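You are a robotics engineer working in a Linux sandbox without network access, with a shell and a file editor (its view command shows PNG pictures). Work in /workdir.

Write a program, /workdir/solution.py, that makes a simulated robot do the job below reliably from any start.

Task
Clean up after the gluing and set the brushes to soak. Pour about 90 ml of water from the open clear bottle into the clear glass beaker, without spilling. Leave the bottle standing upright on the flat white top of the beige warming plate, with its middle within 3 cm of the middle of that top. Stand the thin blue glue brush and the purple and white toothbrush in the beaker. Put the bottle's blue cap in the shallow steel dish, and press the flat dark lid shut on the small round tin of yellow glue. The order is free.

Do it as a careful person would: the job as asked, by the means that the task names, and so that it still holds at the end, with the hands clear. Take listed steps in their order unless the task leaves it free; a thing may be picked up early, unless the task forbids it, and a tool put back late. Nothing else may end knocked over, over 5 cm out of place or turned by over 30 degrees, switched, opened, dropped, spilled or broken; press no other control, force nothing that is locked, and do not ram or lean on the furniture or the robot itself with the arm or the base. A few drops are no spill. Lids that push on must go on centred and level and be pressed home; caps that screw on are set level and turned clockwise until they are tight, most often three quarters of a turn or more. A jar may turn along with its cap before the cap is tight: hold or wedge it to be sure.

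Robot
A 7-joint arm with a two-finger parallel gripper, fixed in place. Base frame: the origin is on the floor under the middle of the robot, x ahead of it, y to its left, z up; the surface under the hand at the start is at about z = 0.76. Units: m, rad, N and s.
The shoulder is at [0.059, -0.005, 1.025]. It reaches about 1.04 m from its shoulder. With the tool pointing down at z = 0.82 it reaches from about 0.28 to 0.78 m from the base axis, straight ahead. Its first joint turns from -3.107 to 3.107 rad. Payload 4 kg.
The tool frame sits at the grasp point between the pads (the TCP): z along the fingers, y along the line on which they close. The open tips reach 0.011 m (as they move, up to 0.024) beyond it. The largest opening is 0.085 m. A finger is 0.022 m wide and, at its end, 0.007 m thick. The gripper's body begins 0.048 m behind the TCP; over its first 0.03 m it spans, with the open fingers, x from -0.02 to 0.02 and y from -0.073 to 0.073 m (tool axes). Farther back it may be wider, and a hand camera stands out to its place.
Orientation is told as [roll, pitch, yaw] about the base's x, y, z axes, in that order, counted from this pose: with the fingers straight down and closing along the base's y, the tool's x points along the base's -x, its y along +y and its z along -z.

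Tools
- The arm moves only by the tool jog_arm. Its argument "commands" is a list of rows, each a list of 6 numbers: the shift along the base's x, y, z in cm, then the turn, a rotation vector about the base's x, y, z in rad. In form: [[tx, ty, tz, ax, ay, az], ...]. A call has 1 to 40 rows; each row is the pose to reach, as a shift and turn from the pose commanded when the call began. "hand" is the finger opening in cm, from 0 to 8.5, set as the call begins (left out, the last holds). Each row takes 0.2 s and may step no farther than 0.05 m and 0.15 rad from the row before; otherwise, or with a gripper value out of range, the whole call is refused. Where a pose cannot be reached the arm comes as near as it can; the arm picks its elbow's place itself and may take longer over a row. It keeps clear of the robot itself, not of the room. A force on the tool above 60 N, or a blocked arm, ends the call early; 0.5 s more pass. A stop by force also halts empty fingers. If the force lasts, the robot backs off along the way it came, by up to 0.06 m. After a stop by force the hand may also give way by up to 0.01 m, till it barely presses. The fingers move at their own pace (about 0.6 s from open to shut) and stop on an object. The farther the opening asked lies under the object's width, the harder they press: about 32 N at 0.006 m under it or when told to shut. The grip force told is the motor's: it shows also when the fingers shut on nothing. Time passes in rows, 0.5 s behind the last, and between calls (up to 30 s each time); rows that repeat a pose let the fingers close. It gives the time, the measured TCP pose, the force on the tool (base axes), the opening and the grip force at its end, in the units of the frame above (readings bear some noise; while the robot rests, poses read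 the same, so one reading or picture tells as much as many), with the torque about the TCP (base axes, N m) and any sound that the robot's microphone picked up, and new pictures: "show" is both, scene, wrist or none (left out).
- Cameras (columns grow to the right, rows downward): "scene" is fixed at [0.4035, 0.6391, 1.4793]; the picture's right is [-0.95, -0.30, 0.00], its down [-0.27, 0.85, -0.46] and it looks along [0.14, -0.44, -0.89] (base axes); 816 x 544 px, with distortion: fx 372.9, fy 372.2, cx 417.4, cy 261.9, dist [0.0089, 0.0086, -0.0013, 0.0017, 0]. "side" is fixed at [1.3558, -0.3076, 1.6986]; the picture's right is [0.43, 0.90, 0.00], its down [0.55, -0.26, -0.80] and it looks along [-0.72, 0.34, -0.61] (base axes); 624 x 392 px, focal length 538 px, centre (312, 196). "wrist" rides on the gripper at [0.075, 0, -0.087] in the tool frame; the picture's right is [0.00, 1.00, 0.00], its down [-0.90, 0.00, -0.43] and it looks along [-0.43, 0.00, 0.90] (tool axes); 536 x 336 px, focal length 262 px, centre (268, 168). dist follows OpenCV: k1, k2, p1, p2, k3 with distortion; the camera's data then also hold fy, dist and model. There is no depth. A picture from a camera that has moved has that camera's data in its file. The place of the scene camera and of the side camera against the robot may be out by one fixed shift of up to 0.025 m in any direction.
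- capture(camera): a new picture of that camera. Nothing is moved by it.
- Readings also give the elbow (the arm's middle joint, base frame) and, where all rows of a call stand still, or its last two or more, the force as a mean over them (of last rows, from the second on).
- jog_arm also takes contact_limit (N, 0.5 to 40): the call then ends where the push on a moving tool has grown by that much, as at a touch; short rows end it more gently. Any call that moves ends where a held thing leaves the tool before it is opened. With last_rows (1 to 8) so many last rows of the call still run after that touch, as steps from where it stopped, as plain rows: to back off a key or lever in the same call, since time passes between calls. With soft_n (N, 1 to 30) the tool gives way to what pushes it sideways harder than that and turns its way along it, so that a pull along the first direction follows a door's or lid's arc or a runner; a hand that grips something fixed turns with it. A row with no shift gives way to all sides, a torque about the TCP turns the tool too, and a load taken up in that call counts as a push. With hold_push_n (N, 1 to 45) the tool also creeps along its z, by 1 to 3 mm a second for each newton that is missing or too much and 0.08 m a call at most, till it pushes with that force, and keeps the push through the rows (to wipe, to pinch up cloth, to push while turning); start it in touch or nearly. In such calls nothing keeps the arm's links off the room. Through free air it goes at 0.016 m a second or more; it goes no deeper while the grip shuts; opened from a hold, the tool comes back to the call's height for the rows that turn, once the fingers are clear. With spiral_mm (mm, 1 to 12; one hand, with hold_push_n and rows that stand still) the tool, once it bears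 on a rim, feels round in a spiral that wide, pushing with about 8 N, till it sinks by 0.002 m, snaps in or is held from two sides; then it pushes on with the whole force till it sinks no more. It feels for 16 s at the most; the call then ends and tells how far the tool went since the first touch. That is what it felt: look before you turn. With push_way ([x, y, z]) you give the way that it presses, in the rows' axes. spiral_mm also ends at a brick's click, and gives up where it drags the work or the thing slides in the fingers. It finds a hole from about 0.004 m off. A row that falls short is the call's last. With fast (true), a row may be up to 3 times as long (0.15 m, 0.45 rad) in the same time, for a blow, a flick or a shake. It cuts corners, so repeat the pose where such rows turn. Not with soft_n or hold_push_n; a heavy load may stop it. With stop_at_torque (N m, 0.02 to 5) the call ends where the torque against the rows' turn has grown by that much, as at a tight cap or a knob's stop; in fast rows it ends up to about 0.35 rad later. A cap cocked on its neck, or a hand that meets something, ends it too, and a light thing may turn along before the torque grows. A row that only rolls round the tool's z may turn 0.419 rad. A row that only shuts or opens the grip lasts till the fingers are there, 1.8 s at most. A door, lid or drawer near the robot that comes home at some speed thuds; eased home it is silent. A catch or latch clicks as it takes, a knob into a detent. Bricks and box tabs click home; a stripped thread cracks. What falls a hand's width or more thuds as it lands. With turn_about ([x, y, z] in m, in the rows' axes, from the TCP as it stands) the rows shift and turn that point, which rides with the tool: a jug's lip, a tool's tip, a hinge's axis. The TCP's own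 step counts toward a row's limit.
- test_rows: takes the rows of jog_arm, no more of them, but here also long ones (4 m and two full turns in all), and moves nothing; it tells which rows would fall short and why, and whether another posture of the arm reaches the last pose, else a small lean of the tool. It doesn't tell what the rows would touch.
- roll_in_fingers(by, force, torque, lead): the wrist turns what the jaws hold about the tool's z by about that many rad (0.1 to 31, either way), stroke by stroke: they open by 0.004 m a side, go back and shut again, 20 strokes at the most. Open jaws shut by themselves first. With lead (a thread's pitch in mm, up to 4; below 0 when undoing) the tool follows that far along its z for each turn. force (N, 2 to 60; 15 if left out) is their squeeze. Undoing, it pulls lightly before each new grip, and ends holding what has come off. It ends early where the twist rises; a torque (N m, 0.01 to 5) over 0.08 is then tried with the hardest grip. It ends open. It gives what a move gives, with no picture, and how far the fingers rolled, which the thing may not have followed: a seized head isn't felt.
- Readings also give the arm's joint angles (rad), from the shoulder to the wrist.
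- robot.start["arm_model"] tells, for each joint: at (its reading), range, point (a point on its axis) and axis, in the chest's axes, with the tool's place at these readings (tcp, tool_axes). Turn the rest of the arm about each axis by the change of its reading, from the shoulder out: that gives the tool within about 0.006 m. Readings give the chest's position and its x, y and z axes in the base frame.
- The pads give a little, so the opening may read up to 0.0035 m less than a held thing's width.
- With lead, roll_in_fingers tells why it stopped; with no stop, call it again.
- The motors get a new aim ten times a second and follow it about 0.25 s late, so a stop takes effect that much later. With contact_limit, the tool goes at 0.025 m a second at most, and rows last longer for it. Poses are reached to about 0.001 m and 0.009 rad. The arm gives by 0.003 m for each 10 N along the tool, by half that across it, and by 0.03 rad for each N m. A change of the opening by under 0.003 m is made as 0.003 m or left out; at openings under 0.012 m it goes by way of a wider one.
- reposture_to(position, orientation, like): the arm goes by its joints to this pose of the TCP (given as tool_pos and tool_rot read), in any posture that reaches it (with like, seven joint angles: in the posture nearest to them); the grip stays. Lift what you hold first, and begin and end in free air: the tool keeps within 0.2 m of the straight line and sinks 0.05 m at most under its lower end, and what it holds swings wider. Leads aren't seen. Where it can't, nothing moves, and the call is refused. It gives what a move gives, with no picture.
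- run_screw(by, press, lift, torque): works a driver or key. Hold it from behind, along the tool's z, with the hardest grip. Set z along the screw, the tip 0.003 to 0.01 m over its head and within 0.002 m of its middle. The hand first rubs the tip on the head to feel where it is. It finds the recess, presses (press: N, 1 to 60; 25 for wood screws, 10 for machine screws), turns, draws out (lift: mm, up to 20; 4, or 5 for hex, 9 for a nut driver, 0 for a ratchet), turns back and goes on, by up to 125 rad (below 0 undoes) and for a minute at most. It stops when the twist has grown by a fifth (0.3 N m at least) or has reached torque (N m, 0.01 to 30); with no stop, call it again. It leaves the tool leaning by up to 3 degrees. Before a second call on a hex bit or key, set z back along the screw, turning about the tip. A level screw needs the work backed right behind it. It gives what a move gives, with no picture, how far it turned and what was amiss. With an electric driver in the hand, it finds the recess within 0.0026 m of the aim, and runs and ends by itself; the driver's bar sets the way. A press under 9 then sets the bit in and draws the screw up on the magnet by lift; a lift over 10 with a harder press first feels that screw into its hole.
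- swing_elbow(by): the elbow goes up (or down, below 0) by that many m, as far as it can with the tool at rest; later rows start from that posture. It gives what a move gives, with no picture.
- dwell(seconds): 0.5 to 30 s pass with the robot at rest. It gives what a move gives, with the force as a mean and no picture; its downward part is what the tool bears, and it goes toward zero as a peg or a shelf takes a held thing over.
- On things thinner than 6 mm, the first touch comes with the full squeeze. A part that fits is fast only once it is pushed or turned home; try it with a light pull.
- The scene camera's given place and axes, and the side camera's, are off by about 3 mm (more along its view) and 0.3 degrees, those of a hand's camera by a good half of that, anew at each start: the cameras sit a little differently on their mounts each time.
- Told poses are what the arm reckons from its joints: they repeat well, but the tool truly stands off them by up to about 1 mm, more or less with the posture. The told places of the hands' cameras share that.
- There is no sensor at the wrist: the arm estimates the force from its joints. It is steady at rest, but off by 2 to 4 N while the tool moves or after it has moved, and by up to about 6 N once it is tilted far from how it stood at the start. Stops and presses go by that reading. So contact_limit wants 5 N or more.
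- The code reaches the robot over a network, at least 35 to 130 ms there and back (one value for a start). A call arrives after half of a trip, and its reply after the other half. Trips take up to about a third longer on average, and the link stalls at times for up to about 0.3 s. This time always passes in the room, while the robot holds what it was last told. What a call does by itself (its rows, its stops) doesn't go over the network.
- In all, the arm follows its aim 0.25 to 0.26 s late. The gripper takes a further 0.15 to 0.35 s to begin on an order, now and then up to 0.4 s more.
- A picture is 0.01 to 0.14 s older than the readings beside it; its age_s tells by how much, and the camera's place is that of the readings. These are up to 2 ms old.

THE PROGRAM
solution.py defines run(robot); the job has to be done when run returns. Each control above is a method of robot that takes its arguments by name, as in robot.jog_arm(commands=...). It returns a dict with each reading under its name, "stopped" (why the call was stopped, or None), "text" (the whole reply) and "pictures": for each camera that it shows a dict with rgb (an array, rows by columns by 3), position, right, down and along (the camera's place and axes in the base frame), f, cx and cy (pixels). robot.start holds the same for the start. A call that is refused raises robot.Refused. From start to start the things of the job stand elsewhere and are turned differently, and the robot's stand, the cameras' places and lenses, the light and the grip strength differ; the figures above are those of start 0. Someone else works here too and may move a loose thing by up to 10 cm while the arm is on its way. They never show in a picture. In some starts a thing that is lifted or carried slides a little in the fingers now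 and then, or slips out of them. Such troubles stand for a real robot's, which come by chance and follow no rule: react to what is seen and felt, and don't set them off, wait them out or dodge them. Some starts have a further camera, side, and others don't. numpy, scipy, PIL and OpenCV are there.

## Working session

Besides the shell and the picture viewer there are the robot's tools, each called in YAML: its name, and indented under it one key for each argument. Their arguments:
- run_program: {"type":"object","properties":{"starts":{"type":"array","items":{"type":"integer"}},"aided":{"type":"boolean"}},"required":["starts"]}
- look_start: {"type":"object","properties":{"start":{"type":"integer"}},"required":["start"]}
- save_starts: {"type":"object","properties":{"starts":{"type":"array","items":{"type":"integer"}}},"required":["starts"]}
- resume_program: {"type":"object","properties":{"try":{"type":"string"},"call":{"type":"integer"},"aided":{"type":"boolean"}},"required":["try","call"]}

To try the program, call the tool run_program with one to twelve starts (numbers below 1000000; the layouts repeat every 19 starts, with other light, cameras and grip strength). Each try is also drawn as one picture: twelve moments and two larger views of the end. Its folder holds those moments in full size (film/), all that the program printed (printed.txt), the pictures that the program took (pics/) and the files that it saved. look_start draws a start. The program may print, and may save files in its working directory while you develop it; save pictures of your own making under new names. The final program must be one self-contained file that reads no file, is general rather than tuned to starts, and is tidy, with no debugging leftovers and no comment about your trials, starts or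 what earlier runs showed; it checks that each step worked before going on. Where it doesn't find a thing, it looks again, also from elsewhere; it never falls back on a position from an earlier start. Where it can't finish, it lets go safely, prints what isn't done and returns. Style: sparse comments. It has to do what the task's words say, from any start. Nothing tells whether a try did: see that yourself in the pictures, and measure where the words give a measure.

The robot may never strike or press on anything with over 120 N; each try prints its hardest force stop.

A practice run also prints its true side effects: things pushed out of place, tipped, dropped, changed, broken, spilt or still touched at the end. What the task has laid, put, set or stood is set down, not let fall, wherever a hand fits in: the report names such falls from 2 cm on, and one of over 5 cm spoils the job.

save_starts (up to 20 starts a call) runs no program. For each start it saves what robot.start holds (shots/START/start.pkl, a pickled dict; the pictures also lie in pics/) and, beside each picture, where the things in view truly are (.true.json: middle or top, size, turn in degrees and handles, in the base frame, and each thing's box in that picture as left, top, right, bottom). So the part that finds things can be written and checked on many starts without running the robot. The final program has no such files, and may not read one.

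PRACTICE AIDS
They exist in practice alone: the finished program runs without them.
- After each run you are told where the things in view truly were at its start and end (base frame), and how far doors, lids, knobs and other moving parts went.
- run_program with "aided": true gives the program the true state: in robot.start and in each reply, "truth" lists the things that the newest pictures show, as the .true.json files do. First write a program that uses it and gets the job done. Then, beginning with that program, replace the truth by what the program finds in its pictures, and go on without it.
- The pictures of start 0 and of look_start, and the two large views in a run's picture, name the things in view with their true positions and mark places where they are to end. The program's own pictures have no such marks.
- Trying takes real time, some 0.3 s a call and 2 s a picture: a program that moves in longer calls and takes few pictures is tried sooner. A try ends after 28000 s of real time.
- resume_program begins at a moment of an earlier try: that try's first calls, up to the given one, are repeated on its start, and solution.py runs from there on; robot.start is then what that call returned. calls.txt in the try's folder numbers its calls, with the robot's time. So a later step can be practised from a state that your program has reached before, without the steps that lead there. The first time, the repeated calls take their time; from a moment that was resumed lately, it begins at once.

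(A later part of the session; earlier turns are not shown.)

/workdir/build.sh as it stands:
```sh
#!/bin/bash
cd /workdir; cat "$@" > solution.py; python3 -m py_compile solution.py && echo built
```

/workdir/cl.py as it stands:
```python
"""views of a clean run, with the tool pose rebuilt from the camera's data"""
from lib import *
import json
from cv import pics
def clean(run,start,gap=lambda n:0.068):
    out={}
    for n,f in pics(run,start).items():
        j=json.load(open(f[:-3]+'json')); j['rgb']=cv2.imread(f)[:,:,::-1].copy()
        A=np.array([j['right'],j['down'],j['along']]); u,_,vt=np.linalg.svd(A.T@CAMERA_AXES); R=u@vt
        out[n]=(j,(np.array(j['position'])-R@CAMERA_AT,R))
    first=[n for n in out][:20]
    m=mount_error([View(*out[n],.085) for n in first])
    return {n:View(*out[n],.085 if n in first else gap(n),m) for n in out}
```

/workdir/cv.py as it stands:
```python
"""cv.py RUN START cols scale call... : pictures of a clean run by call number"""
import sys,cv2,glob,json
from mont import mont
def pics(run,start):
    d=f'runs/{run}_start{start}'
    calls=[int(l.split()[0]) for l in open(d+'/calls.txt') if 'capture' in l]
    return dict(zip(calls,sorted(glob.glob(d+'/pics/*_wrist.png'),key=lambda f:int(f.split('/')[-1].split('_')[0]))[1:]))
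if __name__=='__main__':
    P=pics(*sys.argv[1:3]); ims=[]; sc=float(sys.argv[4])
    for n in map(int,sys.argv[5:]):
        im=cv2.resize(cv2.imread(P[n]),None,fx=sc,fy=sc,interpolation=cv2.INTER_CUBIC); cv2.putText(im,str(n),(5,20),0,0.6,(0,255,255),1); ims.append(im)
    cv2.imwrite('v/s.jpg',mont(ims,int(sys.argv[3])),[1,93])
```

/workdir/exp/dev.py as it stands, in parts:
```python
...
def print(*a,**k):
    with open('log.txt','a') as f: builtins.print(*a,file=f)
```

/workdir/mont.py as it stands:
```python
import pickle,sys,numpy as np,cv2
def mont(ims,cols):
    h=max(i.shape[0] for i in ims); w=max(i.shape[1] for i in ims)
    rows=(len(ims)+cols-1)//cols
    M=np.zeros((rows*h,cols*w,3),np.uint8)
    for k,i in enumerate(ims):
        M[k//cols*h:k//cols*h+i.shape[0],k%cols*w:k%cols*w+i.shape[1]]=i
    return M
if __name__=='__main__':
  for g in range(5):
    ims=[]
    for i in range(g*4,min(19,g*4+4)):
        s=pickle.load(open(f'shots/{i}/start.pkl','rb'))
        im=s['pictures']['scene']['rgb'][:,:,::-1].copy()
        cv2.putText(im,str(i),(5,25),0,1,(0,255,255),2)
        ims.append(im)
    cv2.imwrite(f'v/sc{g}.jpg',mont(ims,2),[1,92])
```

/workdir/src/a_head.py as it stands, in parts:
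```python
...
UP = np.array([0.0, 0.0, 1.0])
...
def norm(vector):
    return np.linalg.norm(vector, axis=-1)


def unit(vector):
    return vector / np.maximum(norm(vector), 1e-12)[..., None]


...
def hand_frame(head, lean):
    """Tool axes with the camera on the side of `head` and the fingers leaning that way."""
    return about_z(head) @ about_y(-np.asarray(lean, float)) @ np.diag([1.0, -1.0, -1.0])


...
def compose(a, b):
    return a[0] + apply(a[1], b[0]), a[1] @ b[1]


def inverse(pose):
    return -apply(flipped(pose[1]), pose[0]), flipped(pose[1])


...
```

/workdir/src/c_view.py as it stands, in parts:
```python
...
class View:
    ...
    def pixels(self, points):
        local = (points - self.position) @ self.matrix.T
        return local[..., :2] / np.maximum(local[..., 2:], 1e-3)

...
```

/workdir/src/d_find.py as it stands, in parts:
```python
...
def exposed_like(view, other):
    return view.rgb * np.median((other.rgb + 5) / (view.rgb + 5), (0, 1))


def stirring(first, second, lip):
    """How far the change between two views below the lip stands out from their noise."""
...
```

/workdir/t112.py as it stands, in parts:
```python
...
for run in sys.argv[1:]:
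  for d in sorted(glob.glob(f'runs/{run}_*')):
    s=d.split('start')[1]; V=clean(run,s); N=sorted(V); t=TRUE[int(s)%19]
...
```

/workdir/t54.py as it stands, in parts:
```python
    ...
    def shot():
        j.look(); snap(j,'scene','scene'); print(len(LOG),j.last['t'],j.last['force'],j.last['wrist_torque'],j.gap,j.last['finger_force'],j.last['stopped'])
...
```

View /workdir/v/s.jpg

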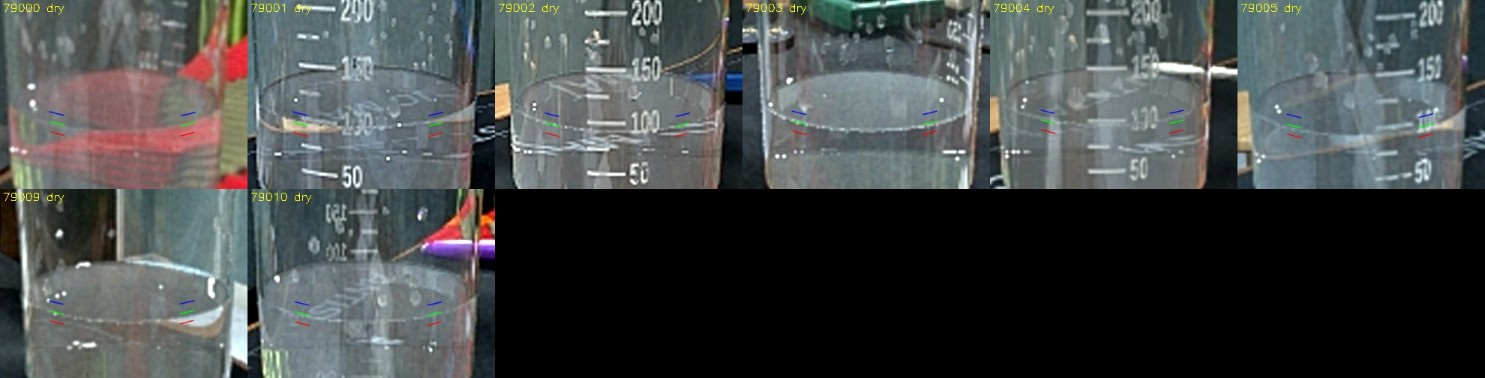

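```bash
cd /workdir && cat > t114.py <<'EOF'
from cl import *
from mont import mont
held=compose(inverse((0.068*UP,hand_frame(0.0,0.96))),(np.zeros(3),np.eye(3)))
def series(run,s,show=()):
    d=f'runs/{run}_start{s}'; V=clean(run,s); N=sorted(V); ims=[]; out=[]
    C={int(l.split()[0]):l.split()[3] for l in open(d+'/calls.txt')}
    for n in N:
        if C[n-1]=='dwell' and C[n-2]=='capture':
            a,b=V[n-2],V[n]; pose=a.shot[1]; best=None
            place,frame=compose(pose,held); axis=frame[:,2]; low=unit(-UP+axis*(axis@UP)); lip=place+.136*axis+.018*low
            change=norm(cv2.GaussianBlur(b.rgb-exposed_like(a,b),(0,0),1.5))
            out.append((n,round(float(stirring(a,b,lip)),1),round(float(np.median(change)),1)))
            if n in show:
                x,y=a.pixels(lip)
                for im in a.rgb[...,::-1],b.rgb[...,::-1],np.dstack([change*10]*3):
                    ims.append(cv2.resize(cv2.getRectSubPix(np.clip(im,0,255).astype(np.uint8),(150,110),(float(x),float(y))),None,fx=2,fy=2))
    return out,ims
if __name__=='__main__':
    out,ims=series('051','79009',(61,78)); print(out); cv2.imwrite('v/s.jpg',mont(ims,3),[1,92])
EOF
python t114.py
```

```text
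[(61, 11.5, 1.6), (74, 2.5, 1.1), (78, 11.3, 1.3), (91, 2.7, 1.9), (95, 2.9, 1.2), (99, 3.2, 1.2), (103, 2.6, 1.5), (107, 4.3, 1.3), (111, 2.6, 1.2), (115, 4.0, 1.3), (119, 6.1, 1.2), (123, 2.9, 1.3), (127, 2.8, 1.3), (131, 2.0, 1.2), (135, 69.0, 1.3)]
```

View /workdir/v/s.jpg

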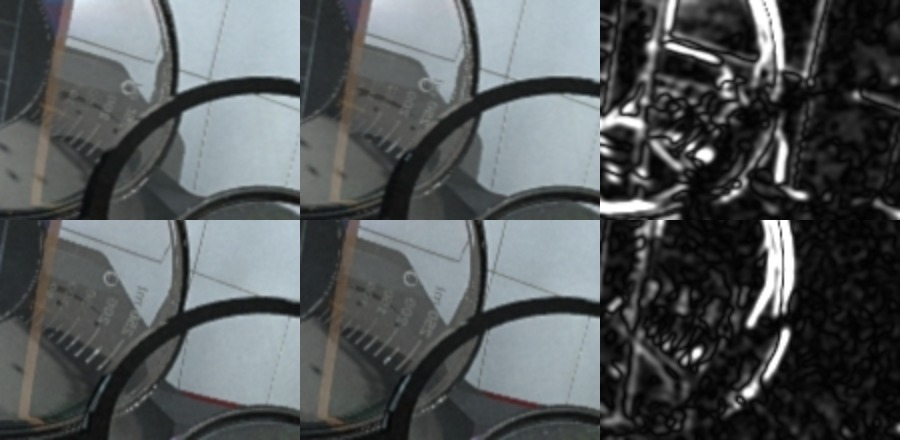

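```bash
cd /workdir && cat > t115.py <<'EOF'
from t114 import *
for run in sys.argv[1:]:
    for d in sorted(glob.glob(f'runs/{run}_*')):
        try: out,_=series(run,d.split('start')[1])
        except Exception as e: print(d,repr(e)); continue
        v=[o[1] for o in out]
        print(run,d[-5:],len(v),'first',v[:3],'mid max',max(v[3:-2] or [0]),'last',v[-2:],flush=True)
EOF
(python t115.py 051 050 029 > /tmp/a.txt &  python t115.py 039 035 027 > /tmp/b.txt; wait); cat /tmp/a.txt /tmp/b.txt | awk '{$1="";print}' | sed 's/first//; s/mid max/m/; s/last/L/; s/[][,]//g' | paste - - 
```

```text
 79000 12  1.6 1.7 1.7 m 2.2 L 1.7 38.7	 79001 14  2.1 2.1 2.6 m 3.0 L 2.4 73.5
 79002 13  1.7 1.9 1.9 m 6.9 L 5.1 37.4	 79003 14  2.1 2.2 1.8 m 3.4 L 1.9 58.4
 79004 14  2.2 2.7 4.6 m 6.6 L 2.0 105.7	 79005 13  2.1 2.5 2.2 m 3.4 L 2.2 51.0
 79009 15  11.5 2.5 11.3 m 6.1 L 2.0 69.0	 79010 14  2.3 2.1 2.0 m 3.2 L 1.9 35.0
 78000 14  1.7 2.8 1.7 m 2.8 L 1.4 80.0	 78001 12  2.6 2.8 2.1 m 3.8 L 2.0 72.4
 78002 12  2.9 2.7 2.2 m 4.4 L 3.9 40.8	 78003 12  1.8 2.1 2.4 m 4.9 L 2.5 59.0
 78004 14  1.7 2.1 1.7 m 2.3 L 2.1 57.1	 78005 12  2.3 1.7 1.2 m 2.3 L 1.5 28.2
 78006 13  1.2 1.6 2.5 m 1.6 L 1.2 102.8	 78007 13  1.8 1.9 1.7 m 1.8 L 1.7 77.6
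 78008 13  2.3 1.6 2.1 m 2.1 L 1.8 31.8	 78009 12  2.1 1.7 1.8 m 2.3 L 1.9 51.3
 78010 13  1.6 2.1 2.4 m 2.5 L 1.8 66.6	 78011 12  2.3 2.7 2.1 m 2.6 L 2.4 11.0
 73000 13  3.5 3.4 1.7 m 2.2 L 1.5 68.0	 73001 13  2.3 2.7 2.0 m 2.4 L 2.0 14.8
 73002 12  2.1 1.9 2.2 m 1.9 L 1.7 21.9	 73003 13  2.1 1.5 2.1 m 2.6 L 1.2 71.5
 73004 22  3.5 2.8 3.5 m 12.9 L 6.1 77.7	 73005 14  4.4 2.3 2.6 m 5.2 L 3.6 70.0
 73006 13  1.8 2.3 1.7 m 2.7 L 1.9 91.7	 73007 13  1.7 1.6 2.0 m 2.3 L 1.5 50.1
 73008 12  2.6 2.2 2.5 m 3.9 L 1.9 25.1	 73009 14  1.8 1.5 1.7 m 1.8 L 1.6 64.8
 73010 13  1.8 1.4 3.6 m 4.2 L 4.1 87.6	 73011 12  2.7 2.1 2.6 m 2.2 L 1.9 38.4
 77000 12  2.0 2.0 2.1 m 3.1 L 3.8 47.7	 77001 12  1.6 1.6 1.9 m 2.1 L 1.6 84.7
 77002 12  1.7 1.9 1.7 m 2.0 L 1.6 106.4	 77003 14  2.0 2.0 1.5 m 2.8 L 2.5 49.2
 77004 13  1.9 2.1 2.0 m 2.0 L 2.1 42.7	 77005 12  1.7 1.8 1.7 m 3.2 L 1.8 37.8
 77006 12  2.5 2.7 3.1 m 3.6 L 2.4 56.4	 77007 13  2.1 2.3 3.3 m 3.3 L 2.5 41.9
 77008 14  1.9 2.4 1.9 m 3.0 L 1.7 46.3	 77009 13  2.1 1.7 2.2 m 3.2 L 2.9 31.7
 77010 14  2.5 2.8 1.8 m 3.0 L 1.5 51.8	 77011 13  1.6 1.5 1.8 m 1.7 L 1.4 75.8
 75000 12  3.2 5.0 2.4 m 6.7 L 2.4 78.1	 75001 12  1.9 4.0 1.8 m 2.7 L 1.7 75.7
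 75002 12  1.7 1.8 2.0 m 2.9 L 1.9 29.3	 75003 14  1.9 1.8 1.9 m 3.4 L 1.9 47.7
 75004 12  2.4 1.9 1.6 m 1.9 L 1.5 14.5	 75005 12  1.4 2.2 1.8 m 2.2 L 1.6 90.4
 75006 13  4.2 1.5 2.0 m 2.5 L 2.1 60.0	 75007 13  1.3 2.0 3.4 m 5.7 L 1.5 112.5
 75008 12  3.3 1.8 1.9 m 3.6 L 2.3 47.3	 75009 13  3.1 2.1 2.7 m 2.8 L 2.2 12.9
 75010 13  1.9 1.9 2.2 m 2.3 L 1.8 51.5	 75011 12  2.4 2.3 2.4 m 3.1 L 3.2 42.2
 61002 14  2.0 2.0 2.3 m 2.2 L 1.9 45.7	 71010 12  1.8 2.2 3.9 m 4.5 L 5.3 93.9
 72000 13  1.6 2.1 1.7 m 2.4 L 79.3 56.7	 72001 13  1.7 4.6 1.6 m 2.6 L 1.7 50.7
 72002 13  1.9 1.8 1.7 m 2.2 L 1.8 54.2	 72003 13  1.8 1.9 2.0 m 2.4 L 2.0 48.6
 72004 13  2.9 1.4 2.1 m 1.9 L 1.3 68.4	 72005 12  1.3 1.8 2.3 m 2.5 L 1.5 88.6
 72006 14  2.0 2.3 1.8 m 3.5 L 2.2 20.0	 72007 13  1.9 1.8 1.8 m 2.8 L 2.4 46.0
 72008 14  1.9 2.1 1.9 m 2.2 L 1.8 70.2	 72009 14  2.3 4.6 2.1 m 3.7 L 2.1 31.9
```

```bash
cd /workdir; grep -n "POLE" src/*.py; sed -n 1,9p src/a_head.py; grep -n "#" src/*.py | grep -v -- "----" | cut -c1-170
```

```text
src/a_head.py:16:POLE = np.array([-0.035, 0.158])
src/b_kin.py:117:        pole = norm(centres[..., :2] - POLE).min(1) - 0.11
"""Pour the rinse water, park the bottle, soak the brushes, put the cap away and shut the glue tin."""
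import copy
from collections import namedtuple
from contextlib import suppress
from functools import partial

import cv2
import numpy as np
from scipy import ndimage, optimize
src/d_find.py:38:# Rings are (radius, height, weight). Lengths of a stick count from the end of its handle.
src/h_job.py:395:        ahead = 0.006 + 0.025 * slant  # a stick that sags in the fingers falls short
```

View /workdir/start0/pics/000_side.png

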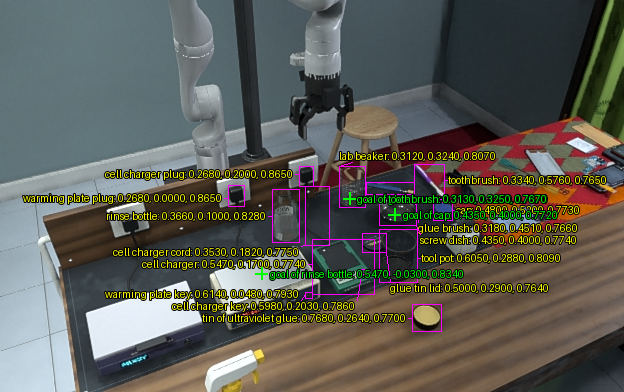

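```bash
cd /workdir && sed -i 's/^POLE = np.array(\[-0.035, 0.158\])$/POLE = np.array([-0.035, 0.158])  # the post on the robot'"'"'s stand/' src/a_head.py && ./build.sh src/[a-z]_*.py && python unused.py; diff solution.py bak/solution_039.py; cp solution.py bak/solution_052.py; cp -r src bak/src_052; python -c "print([s%19 for s in range(80000,80012)])"
```

```text
built
unused local yellow {'r'}
unused local pale {'g'}
unused def run
1917 lines; longest 133
16c16
< POLE = np.array([-0.035, 0.158])  # the post on the robot's stand
---
> POLE = np.array([-0.035, 0.158])
1550c1550
<             if self.poured > WANTED_ML - 3 or self.left < VOLUMES[-1] + 0.1:
---
>             if self.poured > WANTED_ML - 5 or self.left < VOLUMES[-1] + 0.1:
1558c1558
<         return self.poured > WANTED_ML - 6
---
>         return self.poured > WANTED_ML - 12
[10, 11, 12, 13, 14, 15, 16, 17, 18, 0, 1, 2]
```

run_program:
  starts: [80009,80010,80011,80012,80013,80014,80015,80016,80017,80018,80019,80020]

```text
start 80009: the program ran to its end; ended at 493 s after 266 calls; force stops 0; side effects: none; picture: runs/052_start80009/film.png
truly, at the start (base frame, m): rinse bottle middle [0.366, 0.1, 0.828], turned -100.0 degrees; lab beaker middle [0.312, 0.324, 0.807], turned 52.0 degrees; warming plate top [0.547, -0.03, 0.834], turned -90.0 degrees; glue brush middle [0.318, 0.451, 0.766], turned 47.0 degrees; toothbrush middle [0.334, 0.576, 0.765], turned -9.0 degrees; cap middle [0.48, 0.52, 0.773], turned -90.0 degrees; screw dish middle [0.435, 0.4, 0.774], turned -90.0 degrees; tin of ultraviolet glue middle [0.768, 0.264, 0.77], turned -113.0 degrees; warming plate plug middle [0.268, 0.0, 0.865], turned 90.0 degrees; warming plate middle [0.547, -0.03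, 0.797], turned 90.0 degrees; cell charger plug middle [0.268, 0.2, 0.865], turned 90.0 degrees; warming plate cord middle [0.358, -0.019, 0.774]; warming plate dial middle [0.62, -0.008, 0.791], turned to -90.0 degrees (shut -90.0, open 90.0); cell charger middle [0.547, 0.17, 0.774], turned 90.0 degrees; cell charger cord middle [0.353, 0.182, 0.775]; cell charger key middle [0.598, 0.203, 0.786], slid to -0.0 (shut 0.0, open 0.002)
truly, at the end (base frame, m): rinse bottle middle [0.547, -0.028, 0.902], turned -176.0 degrees; lab beaker middle [0.312, 0.324, 0.807], turned 52.0 degrees; warming plate top [0.547, -0.03, 0.834], turned -90.0 degrees; glue brush middle [0.309, 0.332, 0.824], turned -34.0 degrees; toothbrush middle [0.334, 0.313, 0.846], turned 165.0 degrees; cap middle [0.435, 0.4, 0.782], turned 30.0 degrees; screw dish middle [0.435, 0.4, 0.774], turned -90.0 degrees; tin of ultraviolet glue middle [0.768, 0.269, 0.77], turned -113.0 degrees; cell charger plug middle [0.268, 0.2, 0.865], turned 90.0 degrees; cell charger cord middle [0.353, 0.182, 0.775]; warming plate plug middle [0.268, 0.0, 0.865], turned 90.0 degrees
truly, parts that move: warming plate dial turns from -90 (shut) to 90 (open) degrees: -90 at the start, -90 to -90 on the way, -90 at the end; cell charger key slides from 0 (shut) to 2 (open) mm: -0 at the start, -0 to -0 on the way, -0 at the end; ultraviolet box lid turns from 0 (shut) to 100 (open) degrees: -0 at the start, -0 to -0 on the way, -0 at the end; ultraviolet lamp box key slides from 0 (shut) to 2 (open) mm: -0 at the start, -0 to -0 on the way, -0 at the end; screen cleaner spray trigger turns from 0 (shut) to 20 (open) degrees: -0 at the start, -0 to -0 on the way, -0 at the end; alcohol dish slides from 0 (shut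) to 7 (open) mm: -0 at the start, -0 to -0 on the way, -0 at the end; warming plate key slides from 0 (shut) to 2 (open) mm: -0 at the start, -0 to -0 on the way, -0 at the end
The job is done.

start 80010: the program ran to its end; ended at 468 s after 262 calls; force stops 0; side effects: none; picture: runs/052_start80010/film.png
truly, at the start (base frame, m): rinse bottle middle [0.506, 0.276, 0.828], turned -27.0 degrees; lab beaker middle [0.381, 0.263, 0.807], turned -7.0 degrees; warming plate top [0.647, -0.08, 0.834], turned -90.0 degrees; glue brush middle [0.627, 0.471, 0.766], turned 89.0 degrees; toothbrush middle [0.44, 0.49, 0.765], turned 0.0 degrees; cap middle [0.58, 0.47, 0.773], turned -90.0 degrees; screw dish middle [0.421, 0.395, 0.774], turned -166.0 degrees; tin of ultraviolet glue middle [0.86, 0.18, 0.77], turned 72.0 degrees; cell charger plug middle [0.368, 0.15, 0.865], turned 90.0 degrees; cell charger cord middle [0.453, 0.132, 0.775]; warming plate plug middle [0.368, -0.05, 0.865], turned 90.0 degrees
truly, at the end (base frame, m): rinse bottle middle [0.648, -0.079, 0.902], turned -125.0 degrees; lab beaker middle [0.381, 0.263, 0.807], turned -7.0 degrees; warming plate top [0.647, -0.08, 0.834], turned -90.0 degrees; glue brush middle [0.383, 0.256, 0.824], turned 106.0 degrees; toothbrush middle [0.372, 0.285, 0.848], turned -42.0 degrees; cap middle [0.422, 0.394, 0.782], turned 60.0 degrees; screw dish middle [0.421, 0.395, 0.774], turned -166.0 degrees; tin of ultraviolet glue middle [0.865, 0.181, 0.77], turned 72.0 degrees; cell charger plug middle [0.368, 0.15, 0.865], turned 90.0 degrees; cell charger cord middle [0.453, 0.132, 0.775]; warming plate plug middle [0.368, -0.05, 0.865], turned 90.0 degrees
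truly, parts that move: cell charger key slides from 0 (shut) to 2 (open) mm: -0 at the start, -0 to -0 on the way, -0 at the end; ultraviolet box lid turns from 0 (shut) to 100 (open) degrees: -0 at the start, -0 to -0 on the way, -0 at the end; warming plate dial turns from -90 (shut) to 90 (open) degrees: -90 at the start, -90 to -90 on the way, -90 at the end; alcohol dish slides from 0 (shut) to 7 (open) mm: -0 at the start, -0 to -0 on the way, -0 at the end; warming plate key slides from 0 (shut) to 2 (open) mm: -0 at the start, -0 to -0 on the way, -0 at the end; screen cleaner spray trigger turns from 0 (shut) to 20 (open) degrees: -0 at the start, -0 to -0 on the way, -0 at the end; ultraviolet lamp box key slides from 0 (shut) to 2 (open) mm: -0 at the start, -0 to -0 on the way, -0 at the end
The job is done.

start 80011: the program ran to its end; ended at 512 s after 267 calls; force stops 0; side effects: none; picture: runs/052_start80011/film.png
truly, at the start (base frame, m): rinse bottle middle [0.311, 0.159, 0.828], turned 124.0 degrees; lab beaker middle [0.248, 0.3, 0.807], turned 59.0 degrees; warming plate top [0.497, -0.13, 0.834], turned -90.0 degrees; glue brush middle [0.557, 0.433, 0.766], turned 175.0 degrees; toothbrush middle [0.28, 0.426, 0.765], turned -157.0 degrees; cap middle [0.43, 0.42, 0.773], turned -90.0 degrees; screw dish middle [0.385, 0.3, 0.774], turned -90.0 degrees; tin of ultraviolet glue middle [0.725, 0.34, 0.77], turned -3.0 degrees; cell charger plug middle [0.218, 0.1, 0.865], turned 90.0 degrees; warming plate plug middle [0.218, -0.1, 0.865], turned 90.0 degrees; cell charger cord middle [0.303, 0.082, 0.775]; cell charger middle [0.497, 0.07, 0.774], turned 90.0 degrees; warming plate middle [0.497, -0.13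, 0.797], turned 90.0 degrees; warming plate cord middle [0.308, -0.119, 0.774]; cell charger key middle [0.548, 0.103, 0.786], slid to -0.0 (shut 0.0, open 0.002); glue tin lid middle [0.45, 0.19, 0.764], turned -90.0 degrees
truly, at the end (base frame, m): rinse bottle middle [0.5, -0.128, 0.902], turned 33.0 degrees; lab beaker middle [0.248, 0.3, 0.807], turned 59.0 degrees; warming plate top [0.497, -0.13, 0.834], turned -90.0 degrees; glue brush middle [0.246, 0.309, 0.825], turned -34.0 degrees; toothbrush middle [0.224, 0.307, 0.847], turned -34.0 degrees; cap middle [0.385, 0.301, 0.782], turned 151.0 degrees; screw dish middle [0.385, 0.3, 0.774], turned -90.0 degrees; tin of ultraviolet glue middle [0.728, 0.336, 0.77], turned -3.0 degrees; cell charger plug middle [0.218, 0.1, 0.865], turned 90.0 degrees; cell charger cord middle [0.303, 0.082, 0.775]; warming plate plug middle [0.218, -0.1, 0.865], turned 90.0 degrees
truly, parts that move: cell charger key slides from 0 (shut) to 2 (open) mm: -0 at the start, -0 to -0 on the way, -0 at the end; alcohol dish slides from 0 (shut) to 7 (open) mm: -0 at the start, -0 to -0 on the way, -0 at the end; warming plate dial turns from -90 (shut) to 90 (open) degrees: -90 at the start, -90 to -90 on the way, -90 at the end; ultraviolet box lid turns from 0 (shut) to 100 (open) degrees: -0 at the start, -0 to -0 on the way, -0 at the end; screen cleaner spray trigger turns from 0 (shut) to 20 (open) degrees: -0 at the start, -0 to -0 on the way, -0 at the end; warming plate key slides from 0 (shut) to 2 (open) mm: -0 at the start, -0 to -0 on the way, -0 at the end; ultraviolet lamp box key slides from 0 (shut) to 2 (open) mm: -0 at the start, -0 to -0 on the way, -0 at the end
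The job is done.

start 80012: the program ran to its end; ended at 519 s after 271 calls; force stops 0; side effects: none; picture: runs/052_start80012/film.png
truly, at the start (base frame, m): rinse bottle middle [0.4, 0.162, 0.828], turned -140.0 degrees; lab beaker middle [0.269, 0.289, 0.807], turned 74.0 degrees; warming plate top [0.547, -0.13, 0.834], turned -90.0 degrees; glue brush middle [0.543, 0.388, 0.766], turned -85.0 degrees; toothbrush middle [0.34, 0.44, 0.765], turned 0.0 degrees; cap middle [0.48, 0.42, 0.773], turned -90.0 degrees; screw dish middle [0.444, 0.306, 0.774], turned 50.0 degrees; tin of ultraviolet glue middle [0.716, 0.095, 0.77], turned 63.0 degrees; warming plate plug middle [0.268, -0.1, 0.865], turned 90.0 degrees; cell charger plug middle [0.268, 0.1, 0.865], turned 90.0 degrees; warming plate cord middle [0.358, -0.119, 0.774]; warming plate middle [0.547, -0.13, 0.797], turned 90.0 degrees; cell charger cord middle [0.353, 0.082, 0.775]
truly, at the end (base frame, m): rinse bottle middle [0.55, -0.13, 0.902], turned 135.0 degrees; lab beaker middle [0.269, 0.289, 0.807], turned 74.0 degrees; warming plate top [0.547, -0.13, 0.834], turned -90.0 degrees; glue brush middle [0.262, 0.291, 0.824], turned -17.0 degrees; toothbrush middle [0.294, 0.289, 0.847], turned 154.0 degrees; cap middle [0.444, 0.306, 0.782], turned 166.0 degrees; screw dish middle [0.444, 0.306, 0.774], turned 50.0 degrees; tin of ultraviolet glue middle [0.721, 0.095, 0.77], turned 64.0 degrees; cell charger plug middle [0.268, 0.1, 0.865], turned 90.0 degrees; cell charger cord middle [0.353, 0.082, 0.775]; black wiping cloth middle [0.395, 0.553, 0.772], its own corners [[0.333, 0.58, 0.764], [0.344, 0.529, 0.782], [0.438, 0.519, 0.791], [0.46, 0.543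, 0.76]], 36% lying open
truly, parts that move: alcohol dish slides from 0 (shut) to 7 (open) mm: -0 at the start, -0 to -0 on the way, -0 at the end; cell charger key slides from 0 (shut) to 2 (open) mm: -0 at the start, -0 to -0 on the way, -0 at the end; warming plate dial turns from -90 (shut) to 90 (open) degrees: -90 at the start, -90 to -90 on the way, -90 at the end; ultraviolet box lid turns from 0 (shut) to 100 (open) degrees: -0 at the start, -0 to -0 on the way, -0 at the end; screen cleaner spray trigger turns from 0 (shut) to 20 (open) degrees: -0 at the start, -0 to -0 on the way, -0 at the end; warming plate key slides from 0 (shut) to 2 (open) mm: -0 at the start, -0 to -0 on the way, -0 at the end; ultraviolet lamp box key slides from 0 (shut) to 2 (open) mm: -0 at the start, -0 to -0 on the way, -0 at the end
The job is done.

start 80013: the program ran to its end; ended at 542 s after 285 calls; force stops 0; side effects: none; picture: runs/052_start80013/film.png
truly, at the start (base frame, m): rinse bottle middle [0.321, 0.047, 0.828], turned -15.0 degrees; lab beaker middle [0.27, 0.392, 0.807], turned -90.0 degrees; warming plate top [0.497, -0.08, 0.834], turned -90.0 degrees; glue brush middle [0.664, 0.204, 0.766], turned -52.0 degrees; toothbrush middle [0.299, 0.495, 0.765], turned 17.0 degrees; cap middle [0.43, 0.47, 0.773], turned -90.0 degrees; screw dish middle [0.329, 0.259, 0.774], turned -54.0 degrees; tin of ultraviolet glue middle [0.721, 0.338, 0.77], turned -163.0 degrees; cell charger plug middle [0.218, 0.15, 0.865], turned 90.0 degrees; cell charger cord middle [0.303, 0.132, 0.775]; glue tin lid middle [0.45, 0.24, 0.764], turned -90.0 degrees; warming plate plug middle [0.218, -0.05, 0.865], turned 90.0 degrees; alcohol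 dish middle [0.56, 0.43, 0.844], slid to -0.0 (shut 0.0, open 0.007); tool pot middle [0.555, 0.238, 0.809], turned -90.0 degrees; cell charger middle [0.497, 0.12, 0.774], turned 90.0 degrees
truly, at the end (base frame, m): rinse bottle middle [0.499, -0.081, 0.902], turned -90.0 degrees; lab beaker middle [0.27, 0.392, 0.807], turned -90.0 degrees; warming plate top [0.497, -0.08, 0.834], turned -90.0 degrees; glue brush middle [0.265, 0.397, 0.825], turned -18.0 degrees; toothbrush middle [0.245, 0.386, 0.848], turned -14.0 degrees; cap middle [0.329, 0.258, 0.782], turned -166.0 degrees; screw dish middle [0.329, 0.259, 0.774], turned -54.0 degrees; tin of ultraviolet glue middle [0.722, 0.333, 0.77], turned -164.0 degrees; cell charger plug middle [0.218, 0.15, 0.865], turned 90.0 degrees; cell charger cord middle [0.303, 0.132, 0.775]; black wiping cloth middle [0.345, 0.602, 0.772], its own corners [[0.283, 0.63, 0.764], [0.294, 0.579, 0.782], [0.388, 0.569, 0.791], [0.41, 0.593, 0.76]], 36% lying open; alcohol dish middle [0.56, 0.43, 0.844], slid to -0.0 (shut 0.0, open 0.007)
truly, parts that move: alcohol dish slides from 0 (shut) to 7 (open) mm: -0 at the start, -0 to -0 on the way, -0 at the end; cell charger key slides from 0 (shut) to 2 (open) mm: -0 at the start, -0 to -0 on the way, -0 at the end; warming plate dial turns from -90 (shut) to 90 (open) degrees: -90 at the start, -90 to -90 on the way, -90 at the end; ultraviolet box lid turns from 0 (shut) to 100 (open) degrees: -0 at the start, -0 to -0 on the way, -0 at the end; screen cleaner spray trigger turns from 0 (shut) to 20 (open) degrees: -0 at the start, -0 to -0 on the way, -0 at the end; warming plate key slides from 0 (shut) to 2 (open) mm: -0 at the start, -0 to -0 on the way, -0 at the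 end; ultraviolet lamp box key slides from 0 (shut) to 2 (open) mm: -0 at the start, -0 to -0 on the way, -0 at the end
The job is done.

start 80014: the program ran to its end; ended at 568 s after 293 calls; force stops 0; side effects: none; picture: runs/052_start80014/film.png
truly, at the start (base frame, m): rinse bottle middle [0.264, 0.294, 0.828], turned 59.0 degrees; lab beaker middle [0.253, 0.394, 0.807], turned 179.0 degrees; warming plate top [0.497, -0.03, 0.834], turned -90.0 degrees; glue brush middle [0.475, 0.57, 0.766], turned -88.0 degrees; toothbrush middle [0.269, 0.552, 0.765], turned -144.0 degrees; cap middle [0.43, 0.52, 0.773], turned -90.0 degrees; screw dish middle [0.385, 0.4, 0.774], turned -90.0 degrees; tin of ultraviolet glue middle [0.643, 0.516, 0.77], turned -144.0 degrees; cell charger plug middle [0.218, 0.2, 0.865], turned 90.0 degrees; warming plate plug middle [0.218, 0.0, 0.865], turned 90.0 degrees; cell charger cord middle [0.303, 0.182, 0.775]; warming plate cord middle [0.308, -0.019, 0.774]; warming plate middle [0.497, -0.03, 0.797], turned 90.0 degrees; cell charger middle [0.497, 0.17, 0.774], turned 90.0 degrees; cell charger key middle [0.548, 0.203, 0.786], slid to -0.0 (shut 0.0, open 0.002); glue tin lid middle [0.45, 0.29, 0.764], turned -90.0 degrees
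truly, at the end (base frame, m): rinse bottle middle [0.498, -0.029, 0.902], turned -45.0 degrees; lab beaker middle [0.253, 0.394, 0.807], turned 179.0 degrees; warming plate top [0.497, -0.03, 0.834], turned -90.0 degrees; glue brush middle [0.247, 0.401, 0.825], turned -22.0 degrees; toothbrush middle [0.227, 0.395, 0.847], turned -21.0 degrees; cap middle [0.385, 0.401, 0.782], turned -165.0 degrees; screw dish middle [0.385, 0.4, 0.774], turned -90.0 degrees; tin of ultraviolet glue middle [0.648, 0.513, 0.77], turned -143.0 degrees; cell charger plug middle [0.218, 0.2, 0.865], turned 90.0 degrees; cell charger cord middle [0.303, 0.182, 0.775]; warming plate plug middle [0.218, 0.0, 0.865], turned 90.0 degrees
truly, parts that move: cell charger key slides from 0 (shut) to 2 (open) mm: -0 at the start, -0 to -0 on the way, -0 at the end; alcohol dish slides from 0 (shut) to 7 (open) mm: -0 at the start, -0 to -0 on the way, -0 at the end; warming plate dial turns from -90 (shut) to 90 (open) degrees: -90 at the start, -90 to -90 on the way, -90 at the end; ultraviolet box lid turns from 0 (shut) to 100 (open) degrees: -0 at the start, -0 to -0 on the way, -0 at the end; screen cleaner spray trigger turns from 0 (shut) to 20 (open) degrees: -0 at the start, -0 to -0 on the way, -0 at the end; warming plate key slides from 0 (shut) to 2 (open) mm: -0 at the start, -0 to -0 on the way, -0 at the end; ultraviolet lamp box key slides from 0 (shut) to 2 (open) mm: -0 at the start, -0 to -0 on the way, -0 at the end
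The job is done.

start 80015: the program ran to its end; ended at 576 s after 280 calls; force stops 0; side effects: none; picture: runs/052_start80015/film.png
truly, at the start (base frame, m): rinse bottle middle [0.452, 0.37, 0.828], turned -175.0 degrees; lab beaker middle [0.218, 0.595, 0.807], turned -72.0 degrees; warming plate top [0.497, -0.08, 0.834], turned -90.0 degrees; glue brush middle [0.64, 0.461, 0.766], turned -103.0 degrees; toothbrush middle [0.286, 0.479, 0.765], turned 5.0 degrees; cap middle [0.43, 0.47, 0.773], turned -90.0 degrees; screw dish middle [0.344, 0.362, 0.774], turned 173.0 degrees; tin of ultraviolet glue middle [0.658, 0.191, 0.77], turned -89.0 degrees; cell charger plug middle [0.218, 0.15, 0.865], turned 90.0 degrees
truly, at the end (base frame, m): rinse bottle middle [0.498, -0.08, 0.902], turned 112.0 degrees; lab beaker middle [0.218, 0.595, 0.807], turned -72.0 degrees; warming plate top [0.497, -0.08, 0.834], turned -90.0 degrees; glue brush middle [0.225, 0.598, 0.824], turned -174.0 degrees; toothbrush middle [0.242, 0.584, 0.848], turned -177.0 degrees; cap middle [0.344, 0.362, 0.782], turned 76.0 degrees; screw dish middle [0.344, 0.362, 0.774], turned 173.0 degrees; tin of ultraviolet glue middle [0.654, 0.191, 0.77], turned -90.0 degrees; black wiping cloth middle [0.345, 0.603, 0.772], its own corners [[0.283, 0.63, 0.764], [0.294, 0.579, 0.782], [0.388, 0.569, 0.791], [0.41, 0.593, 0.76]], 36% lying open; teal screwdriver middle [0.349, 0.805, 0.768], turned 13.0 degrees
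truly, parts that move: alcohol dish slides from 0 (shut) to 7 (open) mm: -0 at the start, -0 to -0 on the way, -0 at the end; cell charger key slides from 0 (shut) to 2 (open) mm: -0 at the start, -0 to -0 on the way, -0 at the end; warming plate dial turns from -90 (shut) to 90 (open) degrees: -90 at the start, -90 to -90 on the way, -90 at the end; ultraviolet box lid turns from 0 (shut) to 100 (open) degrees: -0 at the start, -0 to -0 on the way, -0 at the end; screen cleaner spray trigger turns from 0 (shut) to 20 (open) degrees: -0 at the start, -0 to -0 on the way, -0 at the end; warming plate key slides from 0 (shut) to 2 (open) mm: -0 at the start, -0 to -0 on the way, -0 at the end; ultraviolet lamp box key slides from 0 (shut) to 2 (open) mm: -0 at the start, -0 to -0 on the way, -0 at the end
The job is done.

start 80016: the program ran to its end; ended at 592 s after 307 calls; force stops 0; side effects: none; picture: runs/052_start80016/film.png
truly, at the start (base frame, m): rinse bottle middle [0.303, -0.398, 0.828], turned -129.0 degrees; lab beaker middle [0.271, -0.188, 0.807], turned -107.0 degrees; warming plate top [0.547, -0.53, 0.834], turned -90.0 degrees; glue brush middle [0.589, -0.134, 0.766], turned -17.0 degrees; toothbrush middle [0.34, 0.04, 0.765], turned 0.0 degrees; cap middle [0.48, 0.02, 0.773], turned -90.0 degrees; screw dish middle [0.435, -0.1, 0.774], turned -90.0 degrees; tin of ultraviolet glue middle [0.771, 0.025, 0.77], turned -119.0 degrees; cell charger plug middle [0.268, -0.3, 0.865], turned 90.0 degrees; warming plate plug middle [0.268, -0.5, 0.865], turned 90.0 degrees; cell charger cord middle [0.353, -0.318, 0.775]; warming plate cord middle [0.358, -0.519, 0.774]
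truly, at the end (base frame, m): rinse bottle middle [0.55, -0.529, 0.902], turned -7.0 degrees; lab beaker middle [0.271, -0.188, 0.807], turned -107.0 degrees; warming plate top [0.547, -0.53, 0.834], turned -90.0 degrees; glue brush middle [0.264, -0.192, 0.825], turned 41.0 degrees; toothbrush middle [0.261, -0.213, 0.847], turned 42.0 degrees; cap middle [0.435, -0.1, 0.782], turned 150.0 degrees; screw dish middle [0.435, -0.1, 0.774], turned -90.0 degrees; tin of ultraviolet glue middle [0.773, 0.021, 0.77], turned -120.0 degrees; cell charger plug middle [0.268, -0.3, 0.865], turned 90.0 degrees; cell charger cord middle [0.353, -0.318, 0.775]; black wiping cloth middle [0.395, 0.152, 0.772], its own corners [[0.333, 0.18, 0.764], [0.344, 0.129, 0.782], [0.438, 0.119, 0.791], [0.46, 0.143, 0.76]], 36% lying open; warming plate plug middle [0.268, -0.5, 0.865], turned 90.0 degrees; alcohol dish middle [0.61, -0.02, 0.844], slid to -0.0 (shut 0.0, open 0.007)
truly, parts that move: alcohol dish slides from 0 (shut) to 7 (open) mm: -0 at the start, -0 to -0 on the way, -0 at the end; cell charger key slides from 0 (shut) to 2 (open) mm: -0 at the start, -0 to -0 on the way, -0 at the end; flex cable end turns from -100 (shut) to 100 (open) degrees: -0 at the start, -0 to -0 on the way, -0 at the end; warming plate key slides from 0 (shut) to 2 (open) mm: -0 at the start, -0 to -0 on the way, -0 at the end; warming plate dial turns from -90 (shut) to 90 (open) degrees: -90 at the start, -90 to -90 on the way, -90 at the end; screen cleaner spray trigger turns from 0 (shut) to 20 (open) degrees: -0 at the start, -0 to -0 on the way, -0 at the end; ultraviolet box lid turns from 0 (shut) to 100 (open) degrees: -0 at the start, -0 to -0 on the way, -0 at the end
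The job is done.

start 80017: the program ran to its end; ended at 551 s after 315 calls; force stops 0; side effects: none; picture: runs/052_start80017/film.png
truly, at the start (base frame, m): rinse bottle middle [0.385, -0.215, 0.828], turned -118.0 degrees; lab beaker middle [0.295, 0.12, 0.807], turned -135.0 degrees; warming plate top [0.547, -0.33, 0.834], turned -90.0 degrees; glue brush middle [0.595, 0.1, 0.766], turned 13.0 degrees; toothbrush middle [0.339, 0.266, 0.765], turned -4.0 degrees; cap middle [0.48, 0.22, 0.773], turned -90.0 degrees; screw dish middle [0.435, 0.1, 0.774], turned -90.0 degrees; tin of ultraviolet glue middle [0.815, 0.188, 0.77], turned -60.0 degrees; cell charger plug middle [0.268, -0.1, 0.865], turned 90.0 degrees; warming plate plug middle [0.268, -0.3, 0.865], turned 90.0 degrees; cell charger cord middle [0.353, -0.118, 0.775]; warming plate cord middle [0.358, -0.319, 0.774]; cell charger middle [0.547, -0.13, 0.774], turned 90.0 degrees; warming plate middle [0.547, -0.33, 0.797], turned 90.0 degrees; cell charger key middle [0.598, -0.097, 0.786], slid to -0.0 (shut 0.0, open 0.002); glue tin lid middle [0.5, -0.01, 0.764], turned -90.0 degrees
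truly, at the end (base frame, m): rinse bottle middle [0.549, -0.332, 0.902], turned -66.0 degrees; lab beaker middle [0.295, 0.12, 0.807], turned -135.0 degrees; warming plate top [0.547, -0.33, 0.834], turned -90.0 degrees; glue brush middle [0.291, 0.126, 0.825], turned -46.0 degrees; toothbrush middle [0.27, 0.128, 0.848], turned -46.0 degrees; cap middle [0.435, 0.1, 0.782], turned 105.0 degrees; screw dish middle [0.435, 0.1, 0.774], turned -90.0 degrees; tin of ultraviolet glue middle [0.817, 0.184, 0.77], turned -60.0 degrees; cell charger plug middle [0.268, -0.1, 0.865], turned 90.0 degrees; black wiping cloth middle [0.395, 0.352, 0.772], its own corners [[0.333, 0.38, 0.764], [0.344, 0.329, 0.782], [0.438, 0.319, 0.791], [0.46, 0.343, 0.76]], 36% lying open; alcohol dish middle [0.61, 0.18, 0.844], slid to -0.0 (shut 0.0, open 0.007); cell charger cord middle [0.353, -0.118, 0.775]; alcohol dispenser middle [0.61, 0.18, 0.797], turned -90.0 degrees
truly, parts that move: cell charger key slides from 0 (shut) to 2 (open) mm: -0 at the start, -0 to -0 on the way, -0 at the end; alcohol dish slides from 0 (shut) to 7 (open) mm: -0 at the start, -0 to -0 on the way, -0 at the end; warming plate dial turns from -90 (shut) to 90 (open) degrees: -90 at the start, -90 to -90 on the way, -90 at the end; ultraviolet box lid turns from 0 (shut) to 100 (open) degrees: -0 at the start, -0 to -0 on the way, -0 at the end; flex cable end turns from -100 (shut) to 100 (open) degrees: -0 at the start, -0 to -0 on the way, -0 at the end; screen cleaner spray trigger turns from 0 (shut) to 20 (open) degrees: -0 at the start, -0 to -0 on the way, -0 at the end; warming plate key slides from 0 (shut) to 2 (open) mm: -0 at the start, -0 to -0 on the way, -0 at the end; ultraviolet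 lamp box key slides from 0 (shut) to 2 (open) mm: -0 at the start, -0 to -0 on the way, -0 at the end
The job is done.

start 80018: the program ran to its end; ended at 602 s after 307 calls; force stops 0; side effects: none; picture: runs/052_start80018/film.png
truly, at the start (base frame, m): rinse bottle middle [0.326, 0.062, 0.828], turned -62.0 degrees; lab beaker middle [0.33, 0.221, 0.807], turned -178.0 degrees; warming plate top [0.597, -0.28, 0.834], turned -90.0 degrees; glue brush middle [0.765, 0.251, 0.766], turned -132.0 degrees; toothbrush middle [0.39, 0.29, 0.765], turned 0.0 degrees; cap middle [0.53, 0.27, 0.773], turned -90.0 degrees; screw dish middle [0.443, 0.049, 0.774], turned 9.0 degrees; tin of ultraviolet glue middle [0.766, -0.011, 0.77], turned 38.0 degrees; warming plate plug middle [0.318, -0.25, 0.865], turned 90.0 degrees; cell charger plug middle [0.318, -0.05, 0.865], turned 90.0 degrees; warming plate cord middle [0.408, -0.269, 0.774]; cell charger cord middle [0.403, -0.069, 0.775]; warming plate middle [0.597, -0.28, 0.797], turned 90.0 degrees; cell charger middle [0.597, -0.08, 0.774], turned 90.0 degrees; warming plate dial middle [0.67, -0.258, 0.791], turned to -90.0 degrees (shut -90.0, open 90.0)
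truly, at the end (base frame, m): rinse bottle middle [0.596, -0.279, 0.902], turned -13.0 degrees; lab beaker middle [0.33, 0.221, 0.807], turned -178.0 degrees; warming plate top [0.597, -0.28, 0.834], turned -90.0 degrees; glue brush middle [0.323, 0.226, 0.824], turned -56.0 degrees; toothbrush middle [0.326, 0.246, 0.85], turned -45.0 degrees; cap middle [0.442, 0.05, 0.782], turned 110.0 degrees; screw dish middle [0.443, 0.049, 0.774], turned 9.0 degrees; tin of ultraviolet glue middle [0.771, -0.009, 0.77], turned 37.0 degrees; cell charger plug middle [0.318, -0.05, 0.865], turned 90.0 degrees; black wiping cloth middle [0.445, 0.402, 0.772], its own corners [[0.383, 0.43, 0.764], [0.394, 0.379, 0.782], [0.488, 0.369, 0.791], [0.51, 0.393, 0.76]], 36% lying open
truly, parts that move: warming plate dial turns from -90 (shut) to 90 (open) degrees: -90 at the start, -90 to -90 on the way, -90 at the end; alcohol dish slides from 0 (shut) to 7 (open) mm: -0 at the start, -0 to -0 on the way, -0 at the end; cell charger key slides from 0 (shut) to 2 (open) mm: -0 at the start, -0 to -0 on the way, -0 at the end; ultraviolet box lid turns from 0 (shut) to 100 (open) degrees: -0 at the start, -0 to -0 on the way, -0 at the end; warming plate key slides from 0 (shut) to 2 (open) mm: -0 at the start, -0 to -0 on the way, -0 at the end; screen cleaner spray trigger turns from 0 (shut) to 20 (open) degrees: -0 at the start, -0 to -0 on the way, -0 at the end; ultraviolet lamp box key slides from 0 (shut) to 2 (open) mm: -0 at the start, -0 to -0 on the way, -0 at the end
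The job is done.

start 80019: the program ran to its end; ended at 506 s after 267 calls; force stops 0; side effects: none; picture: runs/052_start80019/film.png
truly, at the start (base frame, m): rinse bottle middle [0.306, 0.19, 0.828], turned 71.0 degrees; lab beaker middle [0.269, 0.357, 0.807], turned -60.0 degrees; warming plate top [0.547, -0.13, 0.834], turned -90.0 degrees; glue brush middle [0.584, 0.278, 0.766], turned 0.0 degrees; toothbrush middle [0.34, 0.44, 0.765], turned 0.0 degrees; cap middle [0.48, 0.42, 0.773], turned -90.0 degrees; screw dish middle [0.394, 0.312, 0.774], turned -105.0 degrees; tin of ultraviolet glue middle [0.76, 0.137, 0.77], turned -55.0 degrees; cell charger plug middle [0.268, 0.1, 0.865], turned 90.0 degrees; cell charger cord middle [0.353, 0.082, 0.775]
truly, at the end (base frame, m): rinse bottle middle [0.548, -0.129, 0.902], turned -94.0 degrees; lab beaker middle [0.269, 0.357, 0.807], turned -60.0 degrees; warming plate top [0.547, -0.13, 0.834], turned -90.0 degrees; glue brush middle [0.265, 0.363, 0.825], turned -18.0 degrees; toothbrush middle [0.245, 0.353, 0.848], turned -15.0 degrees; cap middle [0.394, 0.311, 0.782], turned 45.0 degrees; screw dish middle [0.394, 0.312, 0.774], turned -105.0 degrees; tin of ultraviolet glue middle [0.763, 0.133, 0.77], turned -55.0 degrees; cell charger plug middle [0.268, 0.1, 0.865], turned 90.0 degrees; cell charger cord middle [0.353, 0.082, 0.775]; black wiping cloth middle [0.395, 0.552, 0.772], its own corners [[0.333, 0.58, 0.764], [0.344, 0.529, 0.782], [0.438, 0.519, 0.791], [0.46, 0.543, 0.76]], 36% lying open
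truly, parts that move: alcohol dish slides from 0 (shut) to 7 (open) mm: -0 at the start, -0 to -0 on the way, -0 at the end; cell charger key slides from 0 (shut) to 2 (open) mm: -0 at the start, -0 to -0 on the way, -0 at the end; warming plate dial turns from -90 (shut) to 90 (open) degrees: -90 at the start, -90 to -90 on the way, -90 at the end; ultraviolet box lid turns from 0 (shut) to 100 (open) degrees: -0 at the start, -0 to -0 on the way, -0 at the end; screen cleaner spray trigger turns from 0 (shut) to 20 (open) degrees: -0 at the start, -0 to -0 on the way, -0 at the end; warming plate key slides from 0 (shut) to 2 (open) mm: -0 at the start, -0 to -0 on the way, -0 at the end; ultraviolet lamp box key slides from 0 (shut) to 2 (open) mm: -0 at the start, -0 to -0 on the way, -0 at the end
The job is done.

start 80020: the program ran to its end; ended at 569 s after 284 calls; force stops 0; side effects: none; picture: runs/052_start80020/film.png
truly, at the start (base frame, m): rinse bottle middle [0.345, 0.227, 0.828], turned -66.0 degrees; lab beaker middle [0.235, 0.367, 0.807], turned 164.0 degrees; warming plate top [0.497, -0.08, 0.834], turned -90.0 degrees; glue brush middle [0.631, 0.4, 0.766], turned -103.0 degrees; toothbrush middle [0.287, 0.499, 0.765], turned -177.0 degrees; cap middle [0.43, 0.47, 0.773], turned -90.0 degrees; screw dish middle [0.365, 0.381, 0.774], turned -94.0 degrees; tin of ultraviolet glue middle [0.725, 0.298, 0.77], turned 72.0 degrees; warming plate plug middle [0.218, -0.05, 0.865], turned 90.0 degrees; cell charger plug middle [0.218, 0.15, 0.865], turned 90.0 degrees; warming plate middle [0.497, -0.08, 0.797], turned 90.0 degrees; warming plate cord middle [0.308, -0.069, 0.774]; cell charger cord middle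 [0.303, 0.132, 0.775]; cell charger middle [0.497, 0.12, 0.774], turned 90.0 degrees
truly, at the end (base frame, m): rinse bottle middle [0.498, -0.078, 0.902], turned -155.0 degrees; lab beaker middle [0.235, 0.367, 0.807], turned 164.0 degrees; warming plate top [0.497, -0.08, 0.834], turned -90.0 degrees; glue brush middle [0.228, 0.373, 0.825], turned -20.0 degrees; toothbrush middle [0.208, 0.366, 0.848], turned -19.0 degrees; cap middle [0.365, 0.38, 0.782], turned 45.0 degrees; screw dish middle [0.365, 0.381, 0.774], turned -94.0 degrees; tin of ultraviolet glue middle [0.728, 0.294, 0.77], turned 72.0 degrees; cell charger plug middle [0.218, 0.15, 0.865], turned 90.0 degrees; cell charger cord middle [0.303, 0.132, 0.775]; warming plate plug middle [0.218, -0.05, 0.865], turned 90.0 degrees; black wiping cloth middle [0.345, 0.602, 0.772], its own corners [[0.283, 0.63, 0.764], [0.294, 0.579, 0.782], [0.388, 0.569, 0.791], [0.41, 0.593, 0.76]], 36% lying open
truly, parts that move: alcohol dish slides from 0 (shut) to 7 (open) mm: -0 at the start, -0 to -0 on the way, -0 at the end; cell charger key slides from 0 (shut) to 2 (open) mm: -0 at the start, -0 to -0 on the way, -0 at the end; warming plate dial turns from -90 (shut) to 90 (open) degrees: -90 at the start, -90 to -90 on the way, -90 at the end; ultraviolet box lid turns from 0 (shut) to 100 (open) degrees: -0 at the start, -0 to -0 on the way, -0 at the end; screen cleaner spray trigger turns from 0 (shut) to 20 (open) degrees: -0 at the start, -0 to -0 on the way, -0 at the end; warming plate key slides from 0 (shut) to 2 (open) mm: -0 at the start, -0 to -0 on the way, -0 at the end; ultraviolet lamp box key slides from 0 (shut) to 2 (open) mm: -0 at the start, -0 to -0 on the way, -0 at the end
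The job is done.
```

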